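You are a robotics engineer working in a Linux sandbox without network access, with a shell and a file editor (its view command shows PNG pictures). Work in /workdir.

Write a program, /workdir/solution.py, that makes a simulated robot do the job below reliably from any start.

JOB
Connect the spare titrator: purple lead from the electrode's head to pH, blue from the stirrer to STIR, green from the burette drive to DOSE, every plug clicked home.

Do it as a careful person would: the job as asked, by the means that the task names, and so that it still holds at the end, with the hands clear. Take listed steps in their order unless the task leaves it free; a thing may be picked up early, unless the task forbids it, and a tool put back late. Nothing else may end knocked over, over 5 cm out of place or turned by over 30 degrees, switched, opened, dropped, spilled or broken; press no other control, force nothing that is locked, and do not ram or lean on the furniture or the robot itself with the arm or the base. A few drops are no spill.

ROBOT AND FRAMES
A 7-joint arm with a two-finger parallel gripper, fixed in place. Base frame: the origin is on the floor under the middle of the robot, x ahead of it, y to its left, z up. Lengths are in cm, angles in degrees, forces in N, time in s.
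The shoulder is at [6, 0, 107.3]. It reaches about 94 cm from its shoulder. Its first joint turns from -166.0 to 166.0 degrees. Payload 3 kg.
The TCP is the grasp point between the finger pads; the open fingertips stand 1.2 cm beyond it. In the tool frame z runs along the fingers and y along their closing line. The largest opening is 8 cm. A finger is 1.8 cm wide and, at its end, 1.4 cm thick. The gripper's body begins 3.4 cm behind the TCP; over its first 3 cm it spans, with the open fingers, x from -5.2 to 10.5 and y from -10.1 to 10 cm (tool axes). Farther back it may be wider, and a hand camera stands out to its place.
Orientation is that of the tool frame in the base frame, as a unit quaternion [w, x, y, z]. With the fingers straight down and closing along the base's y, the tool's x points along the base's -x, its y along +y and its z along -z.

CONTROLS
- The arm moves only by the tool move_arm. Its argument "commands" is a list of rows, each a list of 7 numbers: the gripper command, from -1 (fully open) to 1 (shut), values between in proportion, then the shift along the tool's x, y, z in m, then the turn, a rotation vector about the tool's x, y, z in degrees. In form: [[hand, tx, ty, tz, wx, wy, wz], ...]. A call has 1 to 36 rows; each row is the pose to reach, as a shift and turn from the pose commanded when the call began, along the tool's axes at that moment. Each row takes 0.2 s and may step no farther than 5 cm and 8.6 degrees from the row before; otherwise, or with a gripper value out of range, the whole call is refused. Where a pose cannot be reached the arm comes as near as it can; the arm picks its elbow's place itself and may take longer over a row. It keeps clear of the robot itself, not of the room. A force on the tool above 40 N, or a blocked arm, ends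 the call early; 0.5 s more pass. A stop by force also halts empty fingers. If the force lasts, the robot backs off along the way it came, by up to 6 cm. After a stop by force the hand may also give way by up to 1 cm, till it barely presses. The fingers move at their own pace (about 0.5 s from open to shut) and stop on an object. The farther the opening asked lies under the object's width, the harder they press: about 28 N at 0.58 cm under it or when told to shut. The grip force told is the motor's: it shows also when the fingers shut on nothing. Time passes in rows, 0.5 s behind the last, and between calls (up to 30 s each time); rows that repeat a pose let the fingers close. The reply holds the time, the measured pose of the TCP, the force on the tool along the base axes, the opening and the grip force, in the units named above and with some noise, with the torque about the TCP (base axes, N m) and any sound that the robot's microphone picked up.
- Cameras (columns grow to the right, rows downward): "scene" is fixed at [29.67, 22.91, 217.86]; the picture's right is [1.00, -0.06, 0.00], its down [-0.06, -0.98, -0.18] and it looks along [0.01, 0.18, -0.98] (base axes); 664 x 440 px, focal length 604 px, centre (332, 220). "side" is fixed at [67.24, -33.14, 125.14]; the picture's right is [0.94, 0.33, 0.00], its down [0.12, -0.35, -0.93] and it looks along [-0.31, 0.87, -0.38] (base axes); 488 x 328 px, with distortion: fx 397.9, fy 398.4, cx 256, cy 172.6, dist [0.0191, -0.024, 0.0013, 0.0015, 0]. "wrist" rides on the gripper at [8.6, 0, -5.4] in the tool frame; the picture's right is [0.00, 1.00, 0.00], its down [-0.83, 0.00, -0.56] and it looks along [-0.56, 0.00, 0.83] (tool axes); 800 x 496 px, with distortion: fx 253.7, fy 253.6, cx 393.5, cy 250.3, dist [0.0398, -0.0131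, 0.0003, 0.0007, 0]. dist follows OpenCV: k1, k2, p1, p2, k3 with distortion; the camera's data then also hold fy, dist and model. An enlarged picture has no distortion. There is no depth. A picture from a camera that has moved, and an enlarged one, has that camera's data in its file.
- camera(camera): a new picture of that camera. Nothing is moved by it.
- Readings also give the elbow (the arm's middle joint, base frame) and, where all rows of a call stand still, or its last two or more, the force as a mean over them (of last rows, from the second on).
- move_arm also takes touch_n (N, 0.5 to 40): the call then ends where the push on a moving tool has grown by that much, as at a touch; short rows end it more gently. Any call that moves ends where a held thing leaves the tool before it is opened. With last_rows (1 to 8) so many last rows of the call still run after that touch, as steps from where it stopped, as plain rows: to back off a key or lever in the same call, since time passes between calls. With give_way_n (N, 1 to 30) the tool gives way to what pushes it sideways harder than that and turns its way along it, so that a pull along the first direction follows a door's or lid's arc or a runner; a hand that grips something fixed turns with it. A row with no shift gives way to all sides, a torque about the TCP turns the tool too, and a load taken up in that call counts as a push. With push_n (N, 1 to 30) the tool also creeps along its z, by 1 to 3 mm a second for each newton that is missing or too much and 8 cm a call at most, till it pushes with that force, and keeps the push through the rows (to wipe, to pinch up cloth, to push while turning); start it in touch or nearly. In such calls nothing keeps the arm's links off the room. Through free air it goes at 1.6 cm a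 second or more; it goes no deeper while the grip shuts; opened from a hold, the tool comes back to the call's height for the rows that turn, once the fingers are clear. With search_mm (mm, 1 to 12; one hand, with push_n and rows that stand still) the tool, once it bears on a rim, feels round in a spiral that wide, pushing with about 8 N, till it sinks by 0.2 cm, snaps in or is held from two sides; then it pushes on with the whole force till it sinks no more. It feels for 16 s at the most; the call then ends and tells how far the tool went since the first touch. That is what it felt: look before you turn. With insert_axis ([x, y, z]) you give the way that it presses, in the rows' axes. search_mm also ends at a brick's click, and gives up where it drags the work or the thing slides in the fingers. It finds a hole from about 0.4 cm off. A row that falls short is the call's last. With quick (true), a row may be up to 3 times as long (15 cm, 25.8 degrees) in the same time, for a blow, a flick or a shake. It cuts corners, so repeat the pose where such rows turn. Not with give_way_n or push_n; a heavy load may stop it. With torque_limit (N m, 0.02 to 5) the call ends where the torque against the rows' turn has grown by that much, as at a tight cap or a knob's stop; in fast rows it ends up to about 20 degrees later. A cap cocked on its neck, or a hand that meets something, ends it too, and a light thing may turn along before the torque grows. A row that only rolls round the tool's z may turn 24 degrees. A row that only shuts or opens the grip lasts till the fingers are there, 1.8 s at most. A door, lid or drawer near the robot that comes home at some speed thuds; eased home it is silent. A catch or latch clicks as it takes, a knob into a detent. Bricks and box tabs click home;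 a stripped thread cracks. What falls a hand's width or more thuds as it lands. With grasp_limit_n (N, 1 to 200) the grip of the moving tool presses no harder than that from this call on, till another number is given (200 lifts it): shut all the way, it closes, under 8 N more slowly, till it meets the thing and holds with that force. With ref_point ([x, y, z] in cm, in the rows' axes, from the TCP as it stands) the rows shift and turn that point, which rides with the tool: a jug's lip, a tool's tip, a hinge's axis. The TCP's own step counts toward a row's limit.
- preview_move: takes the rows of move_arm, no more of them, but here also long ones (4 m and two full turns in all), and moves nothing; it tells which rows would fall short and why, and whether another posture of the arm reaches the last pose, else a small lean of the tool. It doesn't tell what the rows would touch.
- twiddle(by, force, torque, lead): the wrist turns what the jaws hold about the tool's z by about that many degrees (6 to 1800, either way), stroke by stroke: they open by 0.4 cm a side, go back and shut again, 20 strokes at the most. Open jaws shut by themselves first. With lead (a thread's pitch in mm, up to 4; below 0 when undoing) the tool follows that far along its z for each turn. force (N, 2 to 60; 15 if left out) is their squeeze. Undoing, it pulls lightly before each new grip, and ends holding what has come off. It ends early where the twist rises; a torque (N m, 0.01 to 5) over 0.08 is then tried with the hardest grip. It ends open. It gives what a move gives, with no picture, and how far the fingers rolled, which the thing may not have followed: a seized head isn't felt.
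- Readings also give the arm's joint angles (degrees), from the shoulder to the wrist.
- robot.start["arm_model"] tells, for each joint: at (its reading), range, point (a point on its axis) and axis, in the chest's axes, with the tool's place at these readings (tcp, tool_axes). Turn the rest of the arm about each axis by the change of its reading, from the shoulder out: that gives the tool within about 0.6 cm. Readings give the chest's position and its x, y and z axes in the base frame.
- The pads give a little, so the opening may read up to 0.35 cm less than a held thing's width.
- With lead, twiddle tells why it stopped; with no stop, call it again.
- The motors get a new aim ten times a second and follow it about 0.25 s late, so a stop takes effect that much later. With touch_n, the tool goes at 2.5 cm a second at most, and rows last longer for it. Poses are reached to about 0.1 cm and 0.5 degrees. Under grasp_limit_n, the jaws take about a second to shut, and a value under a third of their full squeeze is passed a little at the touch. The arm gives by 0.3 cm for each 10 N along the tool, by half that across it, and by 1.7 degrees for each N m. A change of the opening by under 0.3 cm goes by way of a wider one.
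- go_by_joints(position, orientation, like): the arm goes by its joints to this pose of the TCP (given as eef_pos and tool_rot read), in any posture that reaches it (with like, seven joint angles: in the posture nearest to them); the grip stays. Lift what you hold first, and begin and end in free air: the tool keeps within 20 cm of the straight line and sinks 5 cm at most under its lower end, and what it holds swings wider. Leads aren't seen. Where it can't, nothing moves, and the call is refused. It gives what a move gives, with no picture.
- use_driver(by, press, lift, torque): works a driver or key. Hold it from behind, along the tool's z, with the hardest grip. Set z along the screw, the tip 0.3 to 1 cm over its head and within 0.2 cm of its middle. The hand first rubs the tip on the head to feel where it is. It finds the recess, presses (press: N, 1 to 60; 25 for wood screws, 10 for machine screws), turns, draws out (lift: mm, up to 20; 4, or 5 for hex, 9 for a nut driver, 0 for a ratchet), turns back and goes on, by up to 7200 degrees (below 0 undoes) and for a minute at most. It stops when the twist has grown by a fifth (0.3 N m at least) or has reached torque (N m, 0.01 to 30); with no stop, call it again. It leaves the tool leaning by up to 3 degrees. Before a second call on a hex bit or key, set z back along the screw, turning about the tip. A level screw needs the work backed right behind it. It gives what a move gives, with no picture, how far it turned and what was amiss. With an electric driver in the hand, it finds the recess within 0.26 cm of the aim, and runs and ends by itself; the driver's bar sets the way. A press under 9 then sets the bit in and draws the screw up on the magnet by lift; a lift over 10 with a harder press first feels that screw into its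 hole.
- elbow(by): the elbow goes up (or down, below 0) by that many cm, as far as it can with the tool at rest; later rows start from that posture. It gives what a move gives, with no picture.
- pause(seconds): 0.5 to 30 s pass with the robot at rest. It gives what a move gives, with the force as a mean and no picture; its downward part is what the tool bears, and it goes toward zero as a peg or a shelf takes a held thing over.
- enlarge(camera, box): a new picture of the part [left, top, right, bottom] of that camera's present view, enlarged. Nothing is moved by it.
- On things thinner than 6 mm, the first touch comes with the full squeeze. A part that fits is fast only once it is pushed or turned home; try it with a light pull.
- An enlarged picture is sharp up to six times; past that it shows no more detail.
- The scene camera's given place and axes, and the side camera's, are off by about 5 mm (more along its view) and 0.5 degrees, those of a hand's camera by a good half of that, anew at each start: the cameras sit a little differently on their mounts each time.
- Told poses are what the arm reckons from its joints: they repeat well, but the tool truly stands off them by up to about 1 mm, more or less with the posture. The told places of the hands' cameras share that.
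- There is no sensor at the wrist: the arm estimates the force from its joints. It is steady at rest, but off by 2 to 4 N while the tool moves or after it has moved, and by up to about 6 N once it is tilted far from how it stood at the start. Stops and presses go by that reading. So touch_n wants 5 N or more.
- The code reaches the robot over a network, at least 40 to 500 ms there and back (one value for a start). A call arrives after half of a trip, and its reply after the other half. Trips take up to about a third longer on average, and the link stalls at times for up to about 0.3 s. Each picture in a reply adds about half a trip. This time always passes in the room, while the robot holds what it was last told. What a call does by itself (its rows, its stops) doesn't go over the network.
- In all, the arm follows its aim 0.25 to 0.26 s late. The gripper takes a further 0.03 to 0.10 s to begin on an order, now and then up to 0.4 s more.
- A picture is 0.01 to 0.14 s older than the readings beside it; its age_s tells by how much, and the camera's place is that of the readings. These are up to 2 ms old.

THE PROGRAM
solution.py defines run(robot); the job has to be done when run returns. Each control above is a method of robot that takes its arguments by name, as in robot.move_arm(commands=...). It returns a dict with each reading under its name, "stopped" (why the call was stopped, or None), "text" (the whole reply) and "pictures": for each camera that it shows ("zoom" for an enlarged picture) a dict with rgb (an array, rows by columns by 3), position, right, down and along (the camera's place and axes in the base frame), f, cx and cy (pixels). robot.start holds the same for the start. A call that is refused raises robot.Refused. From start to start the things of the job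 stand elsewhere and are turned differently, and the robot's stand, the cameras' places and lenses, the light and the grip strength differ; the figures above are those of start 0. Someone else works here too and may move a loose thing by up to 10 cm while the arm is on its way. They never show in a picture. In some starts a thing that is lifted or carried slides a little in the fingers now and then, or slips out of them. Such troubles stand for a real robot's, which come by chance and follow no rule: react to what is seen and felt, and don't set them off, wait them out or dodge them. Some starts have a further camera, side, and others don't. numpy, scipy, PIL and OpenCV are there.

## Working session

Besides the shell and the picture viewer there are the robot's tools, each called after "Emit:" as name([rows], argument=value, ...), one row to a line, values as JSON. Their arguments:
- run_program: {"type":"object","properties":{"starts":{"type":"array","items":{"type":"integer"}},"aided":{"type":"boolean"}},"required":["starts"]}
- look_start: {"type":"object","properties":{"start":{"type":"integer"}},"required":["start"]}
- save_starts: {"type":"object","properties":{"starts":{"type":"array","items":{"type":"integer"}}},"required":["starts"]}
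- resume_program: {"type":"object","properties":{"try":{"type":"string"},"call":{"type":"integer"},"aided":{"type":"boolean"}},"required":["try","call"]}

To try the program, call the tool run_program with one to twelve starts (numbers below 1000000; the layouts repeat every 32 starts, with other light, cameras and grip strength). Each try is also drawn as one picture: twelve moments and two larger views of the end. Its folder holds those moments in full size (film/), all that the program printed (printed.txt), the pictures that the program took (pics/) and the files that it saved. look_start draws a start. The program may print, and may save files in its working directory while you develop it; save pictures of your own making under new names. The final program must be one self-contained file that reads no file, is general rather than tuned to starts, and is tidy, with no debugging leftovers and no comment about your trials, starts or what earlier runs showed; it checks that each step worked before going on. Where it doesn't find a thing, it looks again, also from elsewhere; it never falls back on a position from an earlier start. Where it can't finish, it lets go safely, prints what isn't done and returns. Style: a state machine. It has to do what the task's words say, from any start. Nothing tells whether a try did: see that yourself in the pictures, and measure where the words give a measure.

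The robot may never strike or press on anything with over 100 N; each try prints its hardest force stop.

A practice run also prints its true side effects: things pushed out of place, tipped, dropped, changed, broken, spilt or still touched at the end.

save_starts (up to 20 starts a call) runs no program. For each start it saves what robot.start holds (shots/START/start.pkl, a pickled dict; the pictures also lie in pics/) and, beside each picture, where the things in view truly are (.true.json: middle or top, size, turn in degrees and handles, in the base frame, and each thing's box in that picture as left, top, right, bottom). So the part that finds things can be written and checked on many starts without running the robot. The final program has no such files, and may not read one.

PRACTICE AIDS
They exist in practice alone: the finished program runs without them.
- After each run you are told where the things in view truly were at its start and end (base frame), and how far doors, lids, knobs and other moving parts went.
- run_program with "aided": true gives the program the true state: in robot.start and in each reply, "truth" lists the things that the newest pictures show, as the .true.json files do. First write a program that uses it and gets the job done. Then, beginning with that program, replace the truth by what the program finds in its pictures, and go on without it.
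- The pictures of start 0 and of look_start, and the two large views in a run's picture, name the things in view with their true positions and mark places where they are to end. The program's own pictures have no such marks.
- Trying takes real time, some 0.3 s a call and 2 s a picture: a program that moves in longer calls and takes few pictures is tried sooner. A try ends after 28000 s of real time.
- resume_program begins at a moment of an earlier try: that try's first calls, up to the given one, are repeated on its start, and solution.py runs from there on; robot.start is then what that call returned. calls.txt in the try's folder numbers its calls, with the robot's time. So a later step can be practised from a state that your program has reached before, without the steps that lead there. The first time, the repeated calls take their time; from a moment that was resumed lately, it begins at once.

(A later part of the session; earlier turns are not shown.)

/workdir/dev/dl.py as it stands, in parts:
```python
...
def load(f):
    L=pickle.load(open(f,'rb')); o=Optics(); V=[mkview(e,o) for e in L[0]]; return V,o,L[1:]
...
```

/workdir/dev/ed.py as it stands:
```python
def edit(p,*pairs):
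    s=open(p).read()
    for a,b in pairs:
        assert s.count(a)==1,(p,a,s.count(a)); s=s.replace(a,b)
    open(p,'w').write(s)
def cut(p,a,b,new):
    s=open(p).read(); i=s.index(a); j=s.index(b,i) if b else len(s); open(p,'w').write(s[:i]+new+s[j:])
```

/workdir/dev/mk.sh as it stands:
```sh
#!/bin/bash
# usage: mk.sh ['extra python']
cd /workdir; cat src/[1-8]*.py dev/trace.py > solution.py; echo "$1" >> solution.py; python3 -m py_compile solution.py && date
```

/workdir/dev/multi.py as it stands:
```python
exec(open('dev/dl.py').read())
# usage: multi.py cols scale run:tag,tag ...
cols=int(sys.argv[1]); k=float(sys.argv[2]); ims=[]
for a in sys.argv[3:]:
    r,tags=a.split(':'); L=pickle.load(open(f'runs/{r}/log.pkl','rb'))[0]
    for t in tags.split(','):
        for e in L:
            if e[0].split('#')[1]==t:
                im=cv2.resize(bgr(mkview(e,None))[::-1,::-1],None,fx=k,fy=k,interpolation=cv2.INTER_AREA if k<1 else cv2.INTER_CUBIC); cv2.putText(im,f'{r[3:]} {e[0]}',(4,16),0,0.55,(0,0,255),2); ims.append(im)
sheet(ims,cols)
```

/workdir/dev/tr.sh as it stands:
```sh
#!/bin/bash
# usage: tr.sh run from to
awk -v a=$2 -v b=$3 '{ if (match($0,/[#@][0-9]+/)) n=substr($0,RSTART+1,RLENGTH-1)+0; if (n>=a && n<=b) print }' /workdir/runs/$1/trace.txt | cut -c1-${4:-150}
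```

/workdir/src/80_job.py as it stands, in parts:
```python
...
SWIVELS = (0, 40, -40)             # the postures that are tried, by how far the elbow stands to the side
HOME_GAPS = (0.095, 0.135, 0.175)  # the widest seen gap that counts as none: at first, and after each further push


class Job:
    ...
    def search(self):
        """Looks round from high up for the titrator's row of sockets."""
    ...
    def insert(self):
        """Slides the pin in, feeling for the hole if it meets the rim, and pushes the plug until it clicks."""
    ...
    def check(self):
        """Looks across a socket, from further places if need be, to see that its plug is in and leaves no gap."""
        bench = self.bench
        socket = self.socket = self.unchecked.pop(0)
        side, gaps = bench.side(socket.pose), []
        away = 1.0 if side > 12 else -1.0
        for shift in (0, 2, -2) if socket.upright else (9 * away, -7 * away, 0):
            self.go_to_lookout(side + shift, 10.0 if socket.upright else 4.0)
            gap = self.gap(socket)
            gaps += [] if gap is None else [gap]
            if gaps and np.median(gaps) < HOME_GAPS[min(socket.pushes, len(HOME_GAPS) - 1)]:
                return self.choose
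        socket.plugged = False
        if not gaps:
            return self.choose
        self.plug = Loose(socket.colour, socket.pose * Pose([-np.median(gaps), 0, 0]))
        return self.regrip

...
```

Emit:
run_program(starts=[178,148,150,151,184,200,163,166])

```text
start 178: the program ran to its end; ended at 311 s after 200 calls; force stops 0; side effects: none; picture: runs/061_start178/film.png
truly, at the start (base frame, cm): green lead middle [31.4, 35.6, 74.3]; green plug middle [15.5, 51.5, 74.6], turned 45.0 degrees; green plug middle [47.0, 19.5, 74.6], turned -135.0 degrees; blue lead middle [30.4, 54.4, 74.3]; blue plug middle [16.5, 71.7, 74.7], turned 51.0 degrees; blue plug middle [43.7, 36.3, 74.7], turned -134.0 degrees; purple lead middle [33.4, 52.5, 74.4]; purple plug middle [13.9, 67.2, 74.7], turned 48.0 degrees; purple plug middle [51.9, 36.5, 74.7], turned -130.0 degrees
truly, at the end (base frame, cm): green lead middle [42.6, 31.5, 76.4]; green plug middle [44.3, 45.8, 78.9], turned -45.0 degrees; green plug middle [56.7, 33.4, 79.0], turned -45.0 degrees; blue lead middle [25.3, 49.7, 76.6]; blue plug middle [25.1, 65.4, 79.0], turned -45.0 degrees; blue plug middle [41.0, 49.5, 78.9], turned -44.0 degrees; purple lead middle [30.4, 61.5, 86.1]; purple plug middle [29.9, 70.2, 94.5], turned -116.0 degrees; purple plug middle [37.3, 52.9, 79.0], turned -45.0 degrees; green case middle [63.9, 10.1, 74.8], turned -51.0 degrees; tin middle [69.9, 16.1, 74.8], turned -30.0 degrees
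truly, parts that move: mailer left inner wall turns from 90 (shut) to 0 (open) degrees: 0 at the start, 0 to 0 on the way, 0 at the end; mailer left wall top turns from 90 (shut) to 0 (open) degrees: 0 at the start, 0 to 0 on the way, 0 at the end; mailer left outer wall turns from 90 (shut) to 0 (open) degrees: 0 at the start, 0 to 0 on the way, 0 at the end; mailer left front ear turns from 90 (shut) to 0 (open) degrees: -0 at the start, -0 to -0 on the way, -0 at the end; mailer left back ear turns from 90 (shut) to 0 (open) degrees: 0 at the start, 0 to 0 on the way, 0 at the end
 | pH@15 rakp@17 OK | head@43 mvp@53 OK | rrer@81 rakb@83 mvb@99 OK | STIR@125 OK | rive@146 OK | DOSE@167 OK END cpu 22 MB 426 plugged [1, 1, 1, 1, 1, 1]

start 148: the program ran to its end; ended at 265 s after 185 calls; force stops 0; side effects: none; picture: runs/061_start148/film.png
truly, at the start (base frame, cm): green lead middle [31.7, 30.1, 74.3]; green plug middle [17.1, 47.2, 74.6], turned 40.0 degrees; green plug middle [45.9, 12.8, 74.6], turned -140.0 degrees; blue lead middle [25.9, 46.2, 74.3]; blue plug middle [11.8, 64.0, 74.7], turned 38.0 degrees; blue plug middle [39.7, 28.2, 74.7], turned -142.0 degrees; purple lead middle [39.9, 37.0, 74.3]; purple plug middle [22.8, 54.5, 74.7], turned 44.0 degrees; purple plug middle [56.7, 19.2, 74.7], turned -136.0 degrees; square titrant bottle middle [7.6, 69.2, 78.4], turned -45.0 degrees; head thumb nut middle [0.9, 63.9, 74.8], turned -45.0 degrees
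truly, at the end (base frame, cm): green lead middle [41.2, 27.4, 76.4]; green plug middle [44.3, 38.7, 79.0], turned -45.0 degrees; green plug middle [56.7, 26.4, 79.0], turned -45.0 degrees; blue lead middle [28.1, 41.6, 76.5]; blue plug middle [25.1, 58.3, 79.0], turned -45.0 degrees; blue plug middle [41.0, 42.4, 79.0], turned -44.0 degrees; purple lead middle [29.8, 55.5, 85.7]; purple plug middle [29.8, 63.1, 94.7], turned -3.0 degrees; purple plug middle [37.3, 45.8, 78.9], turned -44.0 degrees; green case middle [63.9, 3.1, 74.8], turned -51.0 degrees; tin middle [69.9, 9.1, 74.8], turned -30.0 degrees
truly, parts that move: mailer left inner wall turns from 90 (shut) to 0 (open) degrees: 0 at the start, 0 to 0 on the way, 0 at the end; mailer left wall top turns from 90 (shut) to 0 (open) degrees: 0 at the start, 0 to 0 on the way, 0 at the end; mailer left outer wall turns from 90 (shut) to 0 (open) degrees: 0 at the start, 0 to 0 on the way, 0 at the end; mailer left front ear turns from 90 (shut) to 0 (open) degrees: -0 at the start, -0 to -0 on the way, -0 at the end; mailer left back ear turns from 90 (shut) to 0 (open) degrees: 0 at the start, 0 to 0 on the way, 0 at the end
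 | pH@15 mvg@25 rakp@32 OK | head@58 OK | rrer@82 rakb@84 OK | STIR@110 OK | rive@131 OK | DOSE@151 OK END cpu 21 MB 427 plugged [1, 1, 1, 1, 1, 1]

start 150: the program ran to its end; ended at 252 s after 180 calls; force stops 0; side effects: none; picture: runs/061_start150/film.png
truly, at the start (base frame, cm): green lead middle [27.2, 41.8, 74.3]; green plug middle [10.4, 56.7, 74.6], turned 48.0 degrees; green plug middle [43.7, 26.6, 74.6], turned -132.0 degrees; blue lead middle [27.3, 58.0, 74.3]; blue plug middle [7.2, 68.6, 74.7], turned 60.0 degrees; blue plug middle [46.4, 46.0, 74.7], turned -126.0 degrees; purple lead middle [35.9, 46.8, 74.4]; purple plug middle [20.4, 65.8, 74.7], turned 31.0 degrees; purple plug middle [52.4, 28.7, 74.7], turned -136.0 degrees
truly, at the end (base frame, cm): green lead middle [37.7, 38.2, 76.4]; green plug middle [40.8, 49.3, 79.1], turned -45.0 degrees; green plug middle [53.2, 36.9, 79.0], turned -45.0 degrees; blue lead middle [24.5, 52.2, 76.4]; blue plug middle [21.6, 68.9, 79.0], turned -45.0 degrees; blue plug middle [37.5, 53.0, 79.0], turned -45.0 degrees; purple lead middle [26.4, 66.1, 85.8]; purple plug middle [26.4, 73.8, 94.5], turned -1.0 degrees; purple plug middle [33.8, 56.4, 79.0], turned -45.0 degrees; green case middle [60.3, 13.7, 74.8], turned -51.0 degrees; tin middle [66.3, 19.7, 74.8], turned -30.0 degrees
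truly, parts that move: mailer left inner wall turns from 90 (shut) to 0 (open) degrees: 0 at the start, 0 to 0 on the way, 0 at the end; mailer left wall top turns from 90 (shut) to 0 (open) degrees: 0 at the start, 0 to 0 on the way, 0 at the end; mailer left outer wall turns from 90 (shut) to 0 (open) degrees: 0 at the start, 0 to 0 on the way, 0 at the end; mailer left back ear turns from 90 (shut) to 0 (open) degrees: 0 at the start, 0 to 0 on the way, 0 at the end; mailer left front ear turns from 90 (shut) to 0 (open) degrees: -0 at the start, -0 to -0 on the way, -0 at the end
 | pH@15 mvp@26 OK | head@52 OK | rrer@76 OK | STIR@98 rakb@100 OK | rive@126 OK | DOSE@147 loc mea gra lif car aim ins(feel;snap) rel che END cpu 21 MB 426 plugged [1, 1, 1, 1, 1, 1]

start 151: the program ran to its end; ended at 324 s after 214 calls; force stops 0; side effects: none; picture: runs/061_start151/film.png
truly, at the start (base frame, cm): green lead middle [43.7, 43.1, 74.3]; green plug middle [26.1, 57.0, 74.6], turned 51.0 degrees; green plug middle [61.0, 28.9, 74.6], turned -129.0 degrees; blue lead middle [36.1, 58.2, 74.3]; blue plug middle [20.2, 74.4, 74.7], turned 44.0 degrees; blue plug middle [51.8, 41.7, 74.7], turned -136.0 degrees; purple lead middle [45.8, 54.4, 74.3]; purple plug middle [27.4, 70.6, 74.7], turned 48.0 degrees; purple plug middle [63.8, 37.8, 74.7], turned -132.0 degrees; head thumb nut middle [8.0, 78.0, 74.8], turned -45.0 degrees; square titrant bottle middle [14.7, 83.3, 78.4], turned -45.0 degrees; head thumb nut middle [3.7, 82.2, 74.8], turned -45.0 degrees
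truly, at the end (base frame, cm): green lead middle [48.3, 41.6, 76.3]; green plug middle [51.4, 52.9, 79.0], turned -45.0 degrees; green plug middle [63.8, 40.5, 79.0], turned -45.0 degrees; blue lead middle [35.1, 55.7, 76.4]; blue plug middle [32.2, 72.5, 79.0], turned -45.0 degrees; blue plug middle [48.1, 56.5, 79.0], turned -44.0 degrees; purple lead middle [37.2, 69.5, 85.8]; purple plug middle [37.0, 77.3, 94.5], turned -41.0 degrees; purple plug middle [44.4, 59.9, 78.9], turned -45.0 degrees; green case middle [70.9, 17.2, 74.8], turned -51.0 degrees; tin middle [76.9, 23.2, 74.8], turned -30.0 degrees
truly, parts that move: mailer left inner wall turns from 90 (shut) to 0 (open) degrees: 0 at the start, 0 to 0 on the way, 0 at the end; mailer left wall top turns from 90 (shut) to 0 (open) degrees: 0 at the start, 0 to 0 on the way, 0 at the end; mailer left outer wall turns from 90 (shut) to 0 (open) degrees: 0 at the start, 0 to 0 on the way, 0 at the end; mailer left back ear turns from 90 (shut) to 0 (open) degrees: 0 at the start, 0 to 0 on the way, 0 at the end; mailer left front ear turns from 90 (shut) to 0 (open) degrees: -0 at the start, -0 to -0 on the way, -0 at the end
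 | pH@15 mvg@25 rakp@32 mvp@48 OK | head@74 OK | rrer@98 rakb@100 mvb@116 OK | STIR@141 OK | rive@161 OK | DOSE@181 OK END cpu 25 MB 426 plugged [1, 1, 1, 1, 1, 1]

start 184: the program ran to its end; ended at 234 s after 158 calls; force stops 0; side effects: none; picture: runs/061_start184/film.png
truly, at the start (base frame, cm): green lead middle [35.6, 43.1, 74.3]; green plug middle [17.9, 56.9, 74.6], turned 52.0 degrees; green plug middle [53.1, 29.0, 74.6], turned -128.0 degrees; blue lead middle [25.3, 57.1, 74.3]; blue plug middle [9.2, 73.1, 74.7], turned 45.0 degrees; blue plug middle [41.1, 40.8, 74.7], turned -136.0 degrees; purple lead middle [32.1, 56.3, 74.3]; purple plug middle [15.0, 73.9, 74.7], turned 43.0 degrees; purple plug middle [48.7, 38.4, 74.7], turned -137.0 degrees
truly, at the end (base frame, cm): green lead middle [41.2, 41.8, 76.3]; green plug middle [44.4, 52.9, 79.0], turned -45.0 degrees; green plug middle [56.8, 40.5, 79.0], turned -45.0 degrees; blue lead middle [27.8, 55.6, 76.5]; blue plug middle [25.1, 72.4, 79.0], turned -44.0 degrees; blue plug middle [41.0, 56.5, 79.0], turned -45.0 degrees; purple lead middle [30.4, 69.1, 86.0]; purple plug middle [29.9, 77.3, 94.5], turned -77.0 degrees; purple plug middle [37.3, 59.9, 79.0], turned -45.0 degrees; green case middle [63.9, 17.2, 74.8], turned -51.0 degrees; tin middle [69.9, 23.2, 74.8], turned -30.0 degrees
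truly, parts that move: mailer left inner wall turns from 90 (shut) to 0 (open) degrees: 0 at the start, 0 to 0 on the way, 0 at the end; mailer left wall top turns from 90 (shut) to 0 (open) degrees: 0 at the start, 0 to 0 on the way, 0 at the end; mailer left outer wall turns from 90 (shut) to 0 (open) degrees: 0 at the start, 0 to 0 on the way, 0 at the end; mailer left back ear turns from 90 (shut) to 0 (open) degrees: 0 at the start, 0 to 0 on the way, 0 at the end
 | pH@15 OK | head@37 OK | rrer@61 OK | STIR@82 OK | rive@103 OK | DOSE@124 OK END cpu 16 MB 426 plugged [1, 1, 1, 1, 1, 1]

start 200: the program ran to its end; ended at 296 s after 193 calls; force stops 0; side effects: none; picture: runs/061_start200/film.png
truly, at the start (base frame, cm): green lead middle [32.1, 23.1, 74.3]; green plug middle [17.3, 39.9, 74.6], turned 41.0 degrees; green plug middle [46.6, 5.9, 74.6], turned -139.0 degrees; blue lead middle [32.8, 42.2, 74.3]; blue plug middle [17.8, 59.3, 74.7], turned 41.0 degrees; blue plug middle [47.4, 24.9, 74.7], turned -139.0 degrees; purple lead middle [34.5, 29.3, 74.3]; purple plug middle [18.1, 47.4, 74.7], turned 41.0 degrees; purple plug middle [50.5, 10.8, 74.7], turned -139.0 degrees
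truly, at the end (base frame, cm): green lead middle [41.2, 20.4, 76.4]; green plug middle [44.4, 31.7, 79.0], turned -45.0 degrees; green plug middle [56.8, 19.3, 79.0], turned -45.0 degrees; blue lead middle [28.1, 34.5, 76.5]; blue plug middle [25.1, 51.3, 79.0], turned -45.0 degrees; blue plug middle [41.0, 35.3, 79.0], turned -45.0 degrees; purple lead middle [29.6, 47.7, 85.4]; purple plug middle [29.9, 56.1, 94.5], turned -58.0 degrees; purple plug middle [37.3, 38.8, 78.9], turned -47.0 degrees; green case middle [63.9, -4.0, 74.8], turned -51.0 degrees; tin middle [69.9, 2.0, 74.8], turned -30.0 degrees
truly, parts that move: mailer left inner wall turns from 90 (shut) to 0 (open) degrees: 0 at the start, 0 to 0 on the way, 0 at the end; mailer left wall top turns from 90 (shut) to 0 (open) degrees: 0 at the start, 0 to 0 on the way, 0 at the end; mailer left outer wall turns from 90 (shut) to 0 (open) degrees: 0 at the start, 0 to 0 on the way, 0 at the end; mailer left front ear turns from 90 (shut) to 0 (open) degrees: -0 at the start, -0 to -0 on the way, -0 at the end; mailer left back ear turns from 90 (shut) to 0 (open) degrees: 0 at the start, 0 to 0 on the way, 0 at the end
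 | pH@15 OK | head@35 OK | rrer@59 rakb@61 rakb@68 rakb@75 OK | STIR@102 mvb@113 OK | rive@138 OK | DOSE@159 OK END cpu 22 MB 426 plugged [1, 1, 1, 1, 1, 1]

start 163: the program ran to its end; ended at 320 s after 228 calls; force stops 0; side effects: none; picture: runs/061_start163/film.png
truly, at the start (base frame, cm): green lead middle [39.7, 43.3, 74.3]; green plug middle [23.0, 58.3, 74.6], turned 48.0 degrees; green plug middle [56.2, 28.1, 74.6], turned -132.0 degrees; blue lead middle [43.6, 52.5, 74.6]; blue plug middle [25.7, 66.5, 74.7], turned -126.0 degrees; blue plug middle [62.6, 40.1, 74.7], turned 58.0 degrees; purple lead middle [50.7, 45.4, 74.5]; purple plug middle [35.0, 64.2, 74.7], turned -136.0 degrees; purple plug middle [67.9, 28.6, 74.7], turned 55.0 degrees
truly, at the end (base frame, cm): green lead middle [53.3, 35.1, 76.5]; green plug middle [55.0, 49.3, 79.0], turned -45.0 degrees; green plug middle [67.4, 36.9, 79.0], turned -45.0 degrees; blue lead middle [36.2, 53.7, 76.3]; blue plug middle [35.7, 68.9, 79.0], turned 135.0 degrees; blue plug middle [51.6, 53.0, 78.9], turned 136.0 degrees; purple lead middle [40.7, 62.9, 87.8]; purple plug middle [40.5, 73.7, 94.5], turned -49.0 degrees; purple plug middle [47.9, 56.4, 79.0], turned 135.0 degrees; green case middle [74.5, 13.6, 74.8], turned -51.0 degrees; tin middle [80.5, 19.7, 74.8], turned -30.0 degrees
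truly, parts that move: mailer left inner wall turns from 90 (shut) to 0 (open) degrees: 0 at the start, 0 to 0 on the way, 0 at the end; mailer left wall top turns from 90 (shut) to 0 (open) degrees: 0 at the start, 0 to 0 on the way, 0 at the end; mailer left outer wall turns from 90 (shut) to 0 (open) degrees: 0 at the start, 0 to 0 on the way, 0 at the end; mailer left back ear turns from 90 (shut) to 0 (open) degrees: 0 at the start, 0 to 0 on the way, 0 at the end; mailer left front ear turns from 90 (shut) to 0 (open) degrees: -0 at the start, -0 to -0 on the way, -0 at the end
 | pH@15 mvp@26 OK | head@52 mvp@63 loc mea gra(#76 touch) fum OK | rrer@101 mvb@112 OK | STIR@137 mvb@148 OK | rive@173 OK | DOSE@194 OK END cpu 27 MB 426 plugged [1, 1, 1, 1, 1, 1]

start 166: the program ran to its end; ended at 223 s after 162 calls; force stops 0; side effects: none; picture: runs/061_start166/film.png
truly, at the start (base frame, cm): green lead middle [41.4, 43.3, 74.3]; green plug middle [25.2, 58.9, 74.6], turned 46.0 degrees; green plug middle [57.3, 27.5, 74.6], turned -134.0 degrees; blue lead middle [36.3, 54.9, 74.3]; blue plug middle [18.8, 69.4, 74.7], turned 50.0 degrees; blue plug middle [53.5, 40.1, 74.7], turned -130.0 degrees; purple lead middle [49.3, 46.8, 74.3]; purple plug middle [31.4, 63.5, 74.7], turned 46.0 degrees; purple plug middle [66.9, 29.8, 74.7], turned -134.0 degrees
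truly, at the end (base frame, cm): green lead middle [51.8, 38.1, 76.4]; green plug middle [55.0, 49.3, 79.0], turned -45.0 degrees; green plug middle [67.4, 36.9, 79.0], turned -45.0 degrees; blue lead middle [38.7, 52.2, 76.5]; blue plug middle [35.7, 68.9, 79.0], turned -45.0 degrees; blue plug middle [51.6, 53.0, 79.0], turned -45.0 degrees; purple lead middle [40.7, 66.3, 85.7]; purple plug middle [40.5, 73.8, 94.5], turned -41.0 degrees; purple plug middle [47.9, 56.4, 79.0], turned -45.0 degrees; green case middle [74.5, 13.7, 74.8], turned -51.0 degrees; tin middle [80.5, 19.7, 74.8], turned -30.0 degrees
truly, parts that move: mailer left inner wall turns from 90 (shut) to 0 (open) degrees: 0 at the start, 0 to 0 on the way, 0 at the end; mailer left wall top turns from 90 (shut) to 0 (open) degrees: 0 at the start, 0 to 0 on the way, 0 at the end; mailer left outer wall turns from 90 (shut) to 0 (open) degrees: 0 at the start, 0 to 0 on the way, 0 at the end; mailer left back ear turns from 90 (shut) to 0 (open) degrees: 0 at the start, 0 to 0 on the way, 0 at the end
 | pH@15 rakp@17 OK | head@43 OK | rrer@67 OK | STIR@87 OK | rive@107 OK | DOSE@128 OK END cpu 18 MB 426 plugged [1, 1, 1, 1, 1, 1]
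```

```bash
cd /workdir && dev/tr.sh 061_start148 58 82 130; dev/tr.sh 061_start148 170 190 130 | grep -v "^   #"; python3 - <<'E'
import pickle
L=pickle.load(open('/workdir/runs/061_start148/log.pkl','rb'))[0]
print([l[0] for l in L if l[0].startswith(('check','aim'))])
E
```

```text
choose @58 pH 
locate @58 the electrode's head 
   #59 t85 move 2 u-4.00 v9.91 z26.94 h-0 F [1, 1, 0] w 2.78 [110, -22, -62, 139, -24, 54, 20]   
measure @60 the electrode's head purple u19.84 v8.05 z0.65 h99
   #61 t88 move 11 u18.32 v7.88 z19.61 h67 F [1, 3, 0] w 3.29 [123, 13, -52, 131, 21, 40, -57]   
     fit_lying_plug u19.66 v8.19 z0.66 h101 dip -0.2 seen 0.86
grasp @62 the electrode's head 
   #63 t90 move 4 u18.00 v8.78 z4.32 h61 F [1, 1, -1] w 3.77 [97, 30, -22, 130, 96, 22, -118]   
     fit_lying_plug u19.53 v8.27 z1.15 h103 dip -8.8 seen 0.84
   #65 t92 move 1 u17.96 v7.89 z2.95 h61 F [2, 1, -1] w 3.77 [96, 33, -21, 128, 95, 23, -118]   
   #66 t94 move 7 u18.01 v7.86 z1.87 h61 F [1, 0, 1] w 3.77 [95, 35, -21, 127, 98, 23, -120]   
   #67 t97 move 2 u18.02 v7.86 z1.86 h61 F [1, 0, 1] w 1.36 [95, 35, -21, 127, 98, 23, -120]   
   #68 t98 move 2 u18.01 v7.85 z1.86 h61 F [1, 0, 1] w 1.27 [95, 35, -21, 127, 98, 23, -120]   
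lift @68 the electrode's head 
   #69 t99 move 2 u18.02 v7.86 z3.80 h61 F [0, 1, -2] w 1.27 [96, 32, -21, 128, 94, 22, -116]   
carry @69 the electrode's head 
   #70 t102 move 8 u11.21 v12.02 z33.00 h61 F [2, 2, -1] w 1.27 [89, -23, -27, 147, 12, 36, -52]   
   #71 t106 move 18 u22.59 v-0.18 z23.48 h180 F [3, 1, 0] w 1.27 [97, 14, -24, 125, -125, 29, -32]   
aim @71 the electrode's head 
     fit_held_plug [-1.25, 0.03, -0.08] [0.0, 2.7, 0.1]
     refit_socket [-0.01, 0.0, 0.09] [0.0, 0.0, 0.0]
   #74 t108 move 4 u22.47 v-4.10 z21.38 h180 F [2, 1, 0] w 1.27 [93, 22, -24, 117, -126, 23, -31]   
insert @74 the electrode's head 
   #75 t109 move 4 u22.47 v-4.19 z20.70 h180 F [5, 1, 2] w 1.27 [93, 23, -23, 116, -127, 24, -30]   
   #76 t113 move 13 u22.50 v-4.13 z20.02 h180 F [1, -1, 19] w 1.27 [93, 23, -22, 117, -128, 25, -28] snap  
   #77 t114 move 1 u22.50 v-4.13 z20.03 h180 F [6, 0, 4] w 1.27 [93, 23, -22, 116, -128, 24, -29]   
release @77 the electrode's head 
   #78 t115 move 2 u22.50 v-4.13 z20.02 h180 F [3, 0, 0] w 2.76 [92, 23, -22, 116, -128, 24, -29]   
   #79 t116 move 2 u22.57 v1.51 z20.36 h180 F [2, 0, -1] w 2.76 [96, 16, -21, 127, -126, 29, -30]   
choose @79 the electrode's head 
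check @79 the electrode's head 
   #80 t121 move 22 u22.48 v8.90 z26.75 h22 F [-1, 1, -2] w 2.76 [94, 8, -18, 117, -1, 63, 10]   
   #81 t122 move 3 u22.50 v9.99 z26.94 h-0 F [2, 1, 0] w 2.76 [94, 3, -18, 125, 1, 53, 30]   
     refit_socket [0.01, 0.01, -0.01] [0.0, 0.0, 0.0]
     fit_seated_plug purple [-0.11, -0.0, -0.01] [4.5, 1.0, 0.1]
choose @82 the electrode's head 
locate @82 the stirrer 
choose @170 DOSE 
check @170 DOSE 
     refit_socket [0.01, -0.01, -0.07] [0.0, 0.0, 0.0]
     fit_seated_plug green [0.01, 0.03, 0.0] [1.6, 0.4, -0.5]
choose @172 DOSE 
inspect @172 DOSE 
choose @172 DOSE 
check @172 DOSE 
     refit_socket [-0.01, -0.01, -0.06] [0.0, 0.0, 0.0]
     fit_seated_plug green [-0.06, 0.01, -0.01] [1.8, -0.7, 0.2]
choose @174 the burette drive 
check @174 the burette drive 
     refit_socket [0.02, -0.02, -0.06] [0.0, 0.0, 0.0]
     fit_seated_plug green [-0.06, 0.03, -0.0] [1.7, -0.0, -0.5]
choose @176 DOSE 
check @176 DOSE 
     refit_socket [0.03, -0.01, -0.1] [0.0, 0.0, 0.0]
     fit_seated_plug blue [-0.02, -0.02, -0.0] [13.7, 0.1, 0.4]
choose @178 STIR 
check @178 STIR 
     refit_socket [-0.01, 0.01, -0.02] [0.0, 0.0, 0.0]
     fit_seated_plug purple [-0.04, -0.0, -0.0] [-22.2, 0.1, 1.0]
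choose @180 pH 
check @180 pH 
     refit_socket [0.03, -0.02, -0.0] [0.0, 0.0, 0.0]
     fit_seated_plug purple [-0.1, -0.01, -0.0] [-4.9, 0.9, -0.0]
choose @182 the electrode's head 
check @182 the electrode's head 
     refit_socket [0.01, 0.03, -0.03] [0.0, 0.0, 0.0]
     fit_seated_plug blue [0.03, 0.0, 0.01] [8.0, 0.1, 0.2]
choose @184 the stirrer 
inspect @184 the stirrer 
finish @184 the stirrer 
report @185 the stirrer 
['aim#50', 'aim#51', 'check#58', 'aim#72', 'aim#73', 'check#82', 'aim#101', 'aim#102', 'check#110', 'aim#122', 'aim#123', 'check#131', 'aim#143', 'aim#144', 'check#151', 'aim#163', 'aim#164', 'check#172', 'check#174', 'check#176', 'check#178', 'check#180', 'check#182', 'check#184']
```

```bash
cd /workdir && python3 - <<'E'
import glob,re,numpy as np,collections
R=collections.defaultdict(list)
for f in sorted(glob.glob('runs/039*/trace.txt')+glob.glob('runs/04[0578]*/trace.txt')+glob.glob('runs/05[58]*/trace.txt')+glob.glob('runs/061*/trace.txt')):
    L=open(f).read().split('\n')
    for i,l in enumerate(L):
        if l.startswith('check @'):
            j=i+1
            while j<len(L) and L[j].startswith(' '): j+=1
            name=L[j].split(' ',2)[2].strip() if j<len(L) and L[j] else '?'
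            g=[float(re.search(r'\[(-?[\d.]+),',x).group(1)) for x in L[i:j] if 'fit_seated' in x and 'NONE' not in x]
            if g: R[name].append((-g[0],f.split('/')[1]))
for n,v in R.items():
    x=np.array([r[0] for r in v]); print(n,len(v),np.percentile(x,[0,5,25,50,75,95,100]).round(2), sorted(v)[-7:] if 'head' in n else '')
H=[]
for f in sorted(glob.glob('runs/04[0578]*/trace.txt')+glob.glob('runs/05[58]*/trace.txt')+glob.glob('runs/061*/trace.txt')):
    L=open(f).read().split('\n')
    for i,l in enumerate(L):
        if l.startswith('aim @') and 'head' in l and 'fit_held' in L[i+1]: H.append((L[i+1].split('plug')[1].strip(),f.split('/')[1]))
print([h for h in H if '061' in h[1]]); print(sorted(float(re.search(r'\[(-?[\d.]+),',h[0]).group(1)) for h in H if h[0]!='NONE')[:6])
E
python3 -W ignore dev/multi.py 2 0.8 061_start148:64,72,82,182
```

```text
pH 132 [-0.02 -0.01  0.    0.02  0.04  0.07  0.49] 
the electrode's head 131 [-0.1  -0.    0.02  0.03  0.05  0.1   0.22] [(0.1, '061_start148'), (0.11, '061_start148'), (0.12, '048_start126'), (0.12, '055_start137'), (0.13, '048_start125'), (0.14, '039_start90'), (0.22, '039_start89')]
the stirrer 132 [-0.03 -0.02 -0.01 -0.01  0.    0.03  0.5 ] 
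STIR 131 [-0.02 -0.01 -0.    0.01  0.02  0.05  0.07] 
the burette drive 122 [-0.04 -0.02 -0.01  0.07  0.08  0.09  0.11] 
DOSE 122 [-0.02 -0.02 -0.01  0.05  0.08  0.12  0.16] 
[('[-1.25, 0.03, -0.08] [0.0, 2.7, 0.1]', '061_start148'), ('[0.66, 0.09, 0.02] [0.0, -0.7, 0.8]', '061_start150'), ('[-0.06, -0.04, -0.1] [-0.0, 5.8, 0.5]', '061_start151'), ('[-0.02, 0.01, 0.22] [0.0, -3.7, -0.0]', '061_start163'), ('[0.16, -0.09, 0.36] [-0.0, -8.4, -0.3]', '061_start166'), ('[0.17, -0.1, 0.06] [0.0, -0.2, -1.0]', '061_start178'), ('[0.12, 0.03, 0.17] [-0.0, -4.9, -0.3]', '061_start184'), ('[0.02, -0.05, 0.08] [0.0, -3.4, -0.6]', '061_start200')]
[-1.25, -0.23, -0.17, -0.16, -0.12, -0.06]
```

View /workdir/view/a.png

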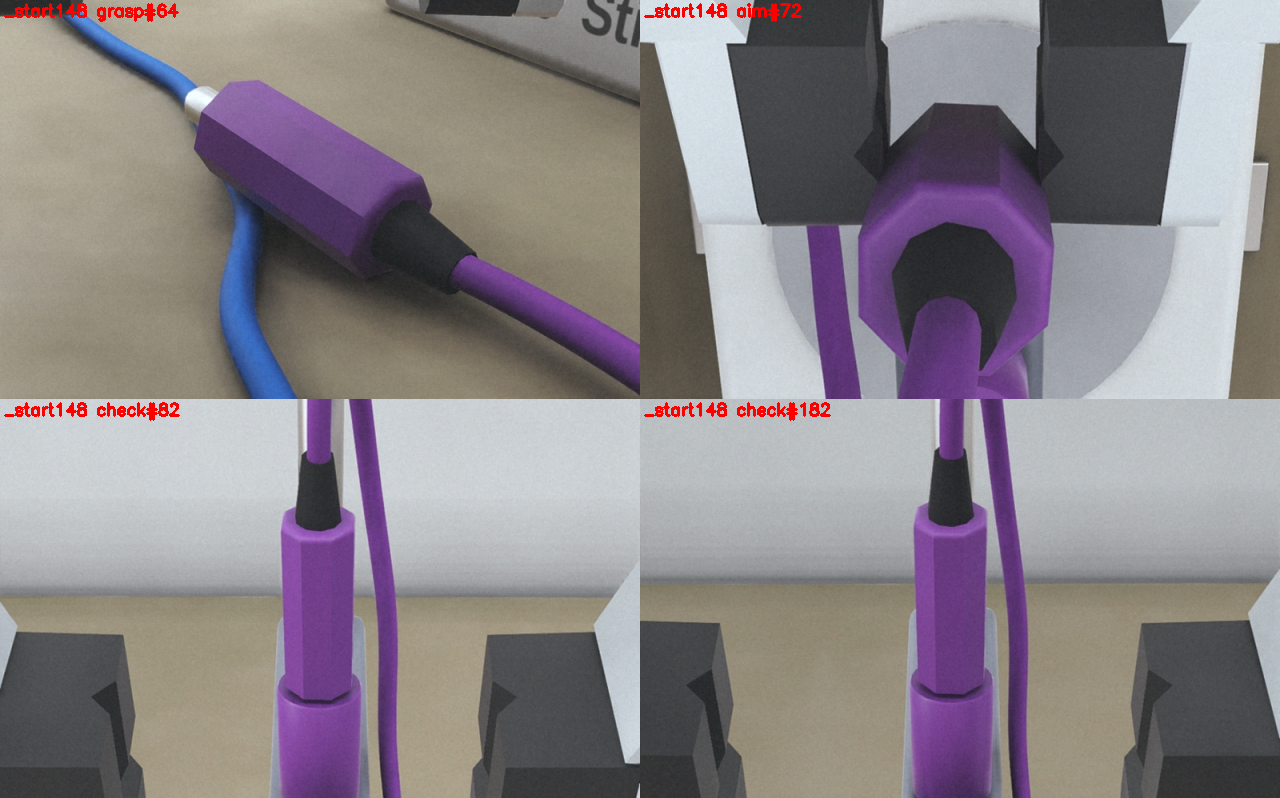

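```bash
cd /workdir && python3 - <<'E'
import sys; sys.path.insert(0,'dev')
from ed import *
edit('src/80_job.py',
('''        away = 1.0 if side > 12 else -1.0
''','''        away = 1.0 if side > 12 else -1.0
        widest = HOME_GAPS[min(socket.pushes, len(HOME_GAPS) - 1)] - (0 if socket.upright else SAG_GAP)
'''.replace("- (0 if socket.upright else SAG_GAP)","+ (0 if socket.upright else SAG_GAP)")),
('''np.median(gaps) < HOME_GAPS[min(socket.pushes, len(HOME_GAPS) - 1)]:''','''np.median(gaps) < widest:'''),
('''HOME_GAPS = (0.095, 0.135, 0.175)  # the widest seen gap that counts as none: at first, and after each further push
''','''HOME_GAPS = (0.06, 0.10, 0.14)     # the widest seen gap that counts as none: at first, and after each further push
SAG_GAP = 0.035                    # how much more is seen at a level plug, which sags under its cable
'''))
E
dev/mk.sh "RESUME=('061_start148',79); STOP=lambda j,n: n=='locate'"
```

```text
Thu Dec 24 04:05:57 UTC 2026
```

Emit:
resume_program(try="061_start148", call=79)

```text
start 148: the program ran to its end; ended at 147 s after 18 calls; force stops 0; side effects: none; picture: runs/062_start148/film.png
truly, at the start (base frame, cm): green lead middle [31.7, 30.1, 74.3]; green plug middle [17.1, 47.2, 74.6], turned 40.0 degrees; green plug middle [45.9, 12.8, 74.6], turned -140.0 degrees; blue lead middle [25.9, 46.2, 74.3]; blue plug middle [11.8, 64.0, 74.7], turned 38.0 degrees; blue plug middle [39.7, 28.2, 74.7], turned -142.0 degrees; purple lead middle [39.9, 37.0, 74.3]; purple plug middle [22.8, 54.5, 74.7], turned 44.0 degrees; purple plug middle [56.7, 19.2, 74.7], turned -136.0 degrees; square titrant bottle middle [7.6, 69.2, 78.4], turned -45.0 degrees; head thumb nut middle [0.9, 63.9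, 74.8], turned -45.0 degrees
truly, at the end (base frame, cm): green lead middle [32.3, 30.7, 74.3]; green plug middle [17.1, 47.2, 74.6], turned 40.0 degrees; green plug middle [48.1, 14.9, 74.6], turned -135.0 degrees; blue lead middle [25.5, 46.0, 74.3]; blue plug middle [11.8, 64.0, 74.7], turned 38.0 degrees; blue plug middle [39.6, 28.2, 74.7], turned -139.0 degrees; purple lead middle [29.9, 55.5, 85.7]; purple plug middle [29.8, 63.1, 94.6], turned -3.0 degrees; purple plug middle [37.3, 45.8, 78.9], turned -44.0 degrees; square titrant bottle middle [7.6, 69.2, 78.4], turned -45.0 degrees; head thumb nut middle [0.9, 63.9, 74.8], turned -45.0 degrees; vent filter middle [13.3, 75.9, 76.8], turned -45.0 degrees; valve lever middle [9.5, 78.2, 76.3], turned -45.0 degrees; head thumb nut middle [-3.3, 68.1, 74.8], turned -45.0 degrees; green hose union middle [7.1, 82.1, 77.0], turned -45.0 degrees; union holder middle [7.1, 82.1, 75.1], turned -45.0 degrees
truly, parts that move: mailer left inner wall turns from 90 (shut) to 0 (open) degrees: 0 at the start, 0 to 0 on the way, 0 at the end; mailer left wall top turns from 90 (shut) to 0 (open) degrees: 0 at the start, 0 to 0 on the way, 0 at the end; mailer left outer wall turns from 90 (shut) to 0 (open) degrees: 0 at the start, 0 to 0 on the way, 0 at the end; mailer left front ear turns from 90 (shut) to 0 (open) degrees: -0 at the start, -0 to -0 on the way, -0 at the end; mailer left back ear turns from 90 (shut) to 0 (open) degrees: 0 at the start, 0 to 0 on the way, 0 at the end
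 che regp@86 ins rel che | rrer@97 cpu 1 MB 165 plugged [1, 1, 0, 0, 0, 0]
```

```bash
cd /workdir && dev/tr.sh 062_start148 79 100 150; python3 -W ignore dev/multi.py 2 0.8 062_start148:82,97
```

```text
choose @79 the electrode's head 
check @79 the electrode's head 
   #80 t121 move 22 u22.47 v8.93 z26.67 h22 F [0, 1, -2] w 2.76 [94, 8, -18, 117, -1, 63, 10]   
   #81 t122 move 3 u22.57 v10.00 z27.03 h0 F [1, 1, -1] w 2.76 [94, 2, -17, 125, 0, 52, 31]   
     refit_socket [0.01, -0.01, 0.01] [0.0, 0.0, 0.0]
     fit_seated_plug purple [-0.1, 0.0, -0.01] [4.2, 1.1, 0.1]
   #83 t124 move 2 u24.45 v9.95 z26.99 h0 F [-1, 2, 1] w 2.76 [94, 4, -16, 123, 2, 53, 31]   
     refit_socket [0.0, -0.01, -0.0] [0.0, 0.0, 0.0]
     fit_seated_plug purple [-0.09, 0.0, -0.01] [0.5, 1.2, 0.1]
   #85 t125 move 2 u20.52 v10.07 z26.97 h-0 F [1, 2, 1] w 2.76 [92, 1, -18, 127, 1, 52, 29]   
     refit_socket [-0.02, 0.03, 0.01] [0.0, 0.0, 0.0]
     fit_seated_plug purple [-0.07, -0.01, 0.0] [-17.1, -0.1, 0.3]
regrip @86 the electrode's head 
   #87 t130 move 21 u22.23 v2.00 z22.81 h158 F [1, 1, 3] w 2.76 [98, 13, -21, 127, -89, 38, -46]   
   #88 t132 move 3 u22.57 v0.95 z22.33 h180 F [1, 2, 1] w 2.76 [99, 14, -25, 127, -125, 28, -32]   
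   #89 t134 move 10 u22.45 v-4.59 z21.75 h180 F [2, 2, 2] w 2.76 [94, 22, -24, 116, -125, 23, -31]   
   #90 t136 move 2 u22.46 v-4.59 z21.77 h180 F [2, 3, 3] w 1.29 [94, 22, -24, 116, -125, 23, -32]   
insert @90 the electrode's head 
   #91 t138 move 8 u22.50 v-4.60 z21.67 h180 F [0, 0, 17] w 1.29 [94, 22, -24, 116, -126, 24, -31]   
   #92 t139 move 1 u22.51 v-4.62 z21.67 h180 F [3, 1, 4] w 1.29 [94, 22, -24, 116, -125, 23, -32]   
release @92 the electrode's head 
   #93 t140 move 2 u22.51 v-4.62 z21.67 h180 F [3, 1, 1] w 2.78 [94, 22, -24, 116, -125, 23, -32]   
   #94 t141 move 2 u22.51 v0.90 z22.11 h180 F [3, 1, -1] w 2.78 [97, 14, -23, 127, -125, 29, -32]   
choose @94 the electrode's head 
check @94 the electrode's head 
   #95 t146 move 22 u22.49 v8.87 z26.66 h22 F [1, -1, 1] w 2.78 [98, 9, -23, 116, 0, 63, 9]   
   #96 t147 move 3 u22.51 v10.01 z27.01 h0 F [1, 2, -1] w 2.78 [98, 3, -22, 125, 1, 53, 30]   
     refit_socket [0.02, -0.02, -0.0] [0.0, 0.0, 0.0]
     fit_seated_plug purple [-0.09, -0.01, 0.01] [-0.7, 1.6, -0.3]
choose @97 the electrode's head 
```

View /workdir/view/a.png

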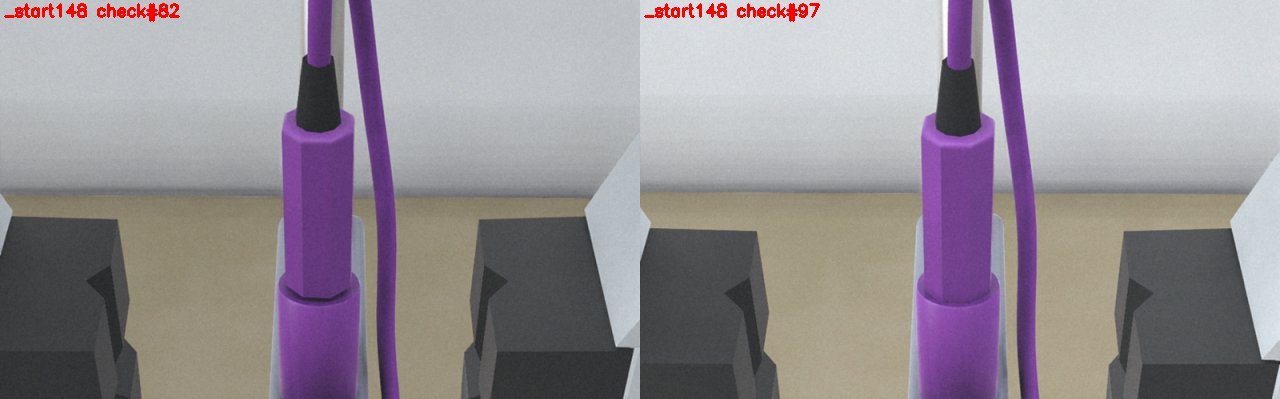

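```bash
cd /workdir && rm -rf old/src_062 && cp -r src old/src_062 && dev/mk.sh
```

```text
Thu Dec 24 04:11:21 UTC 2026
```

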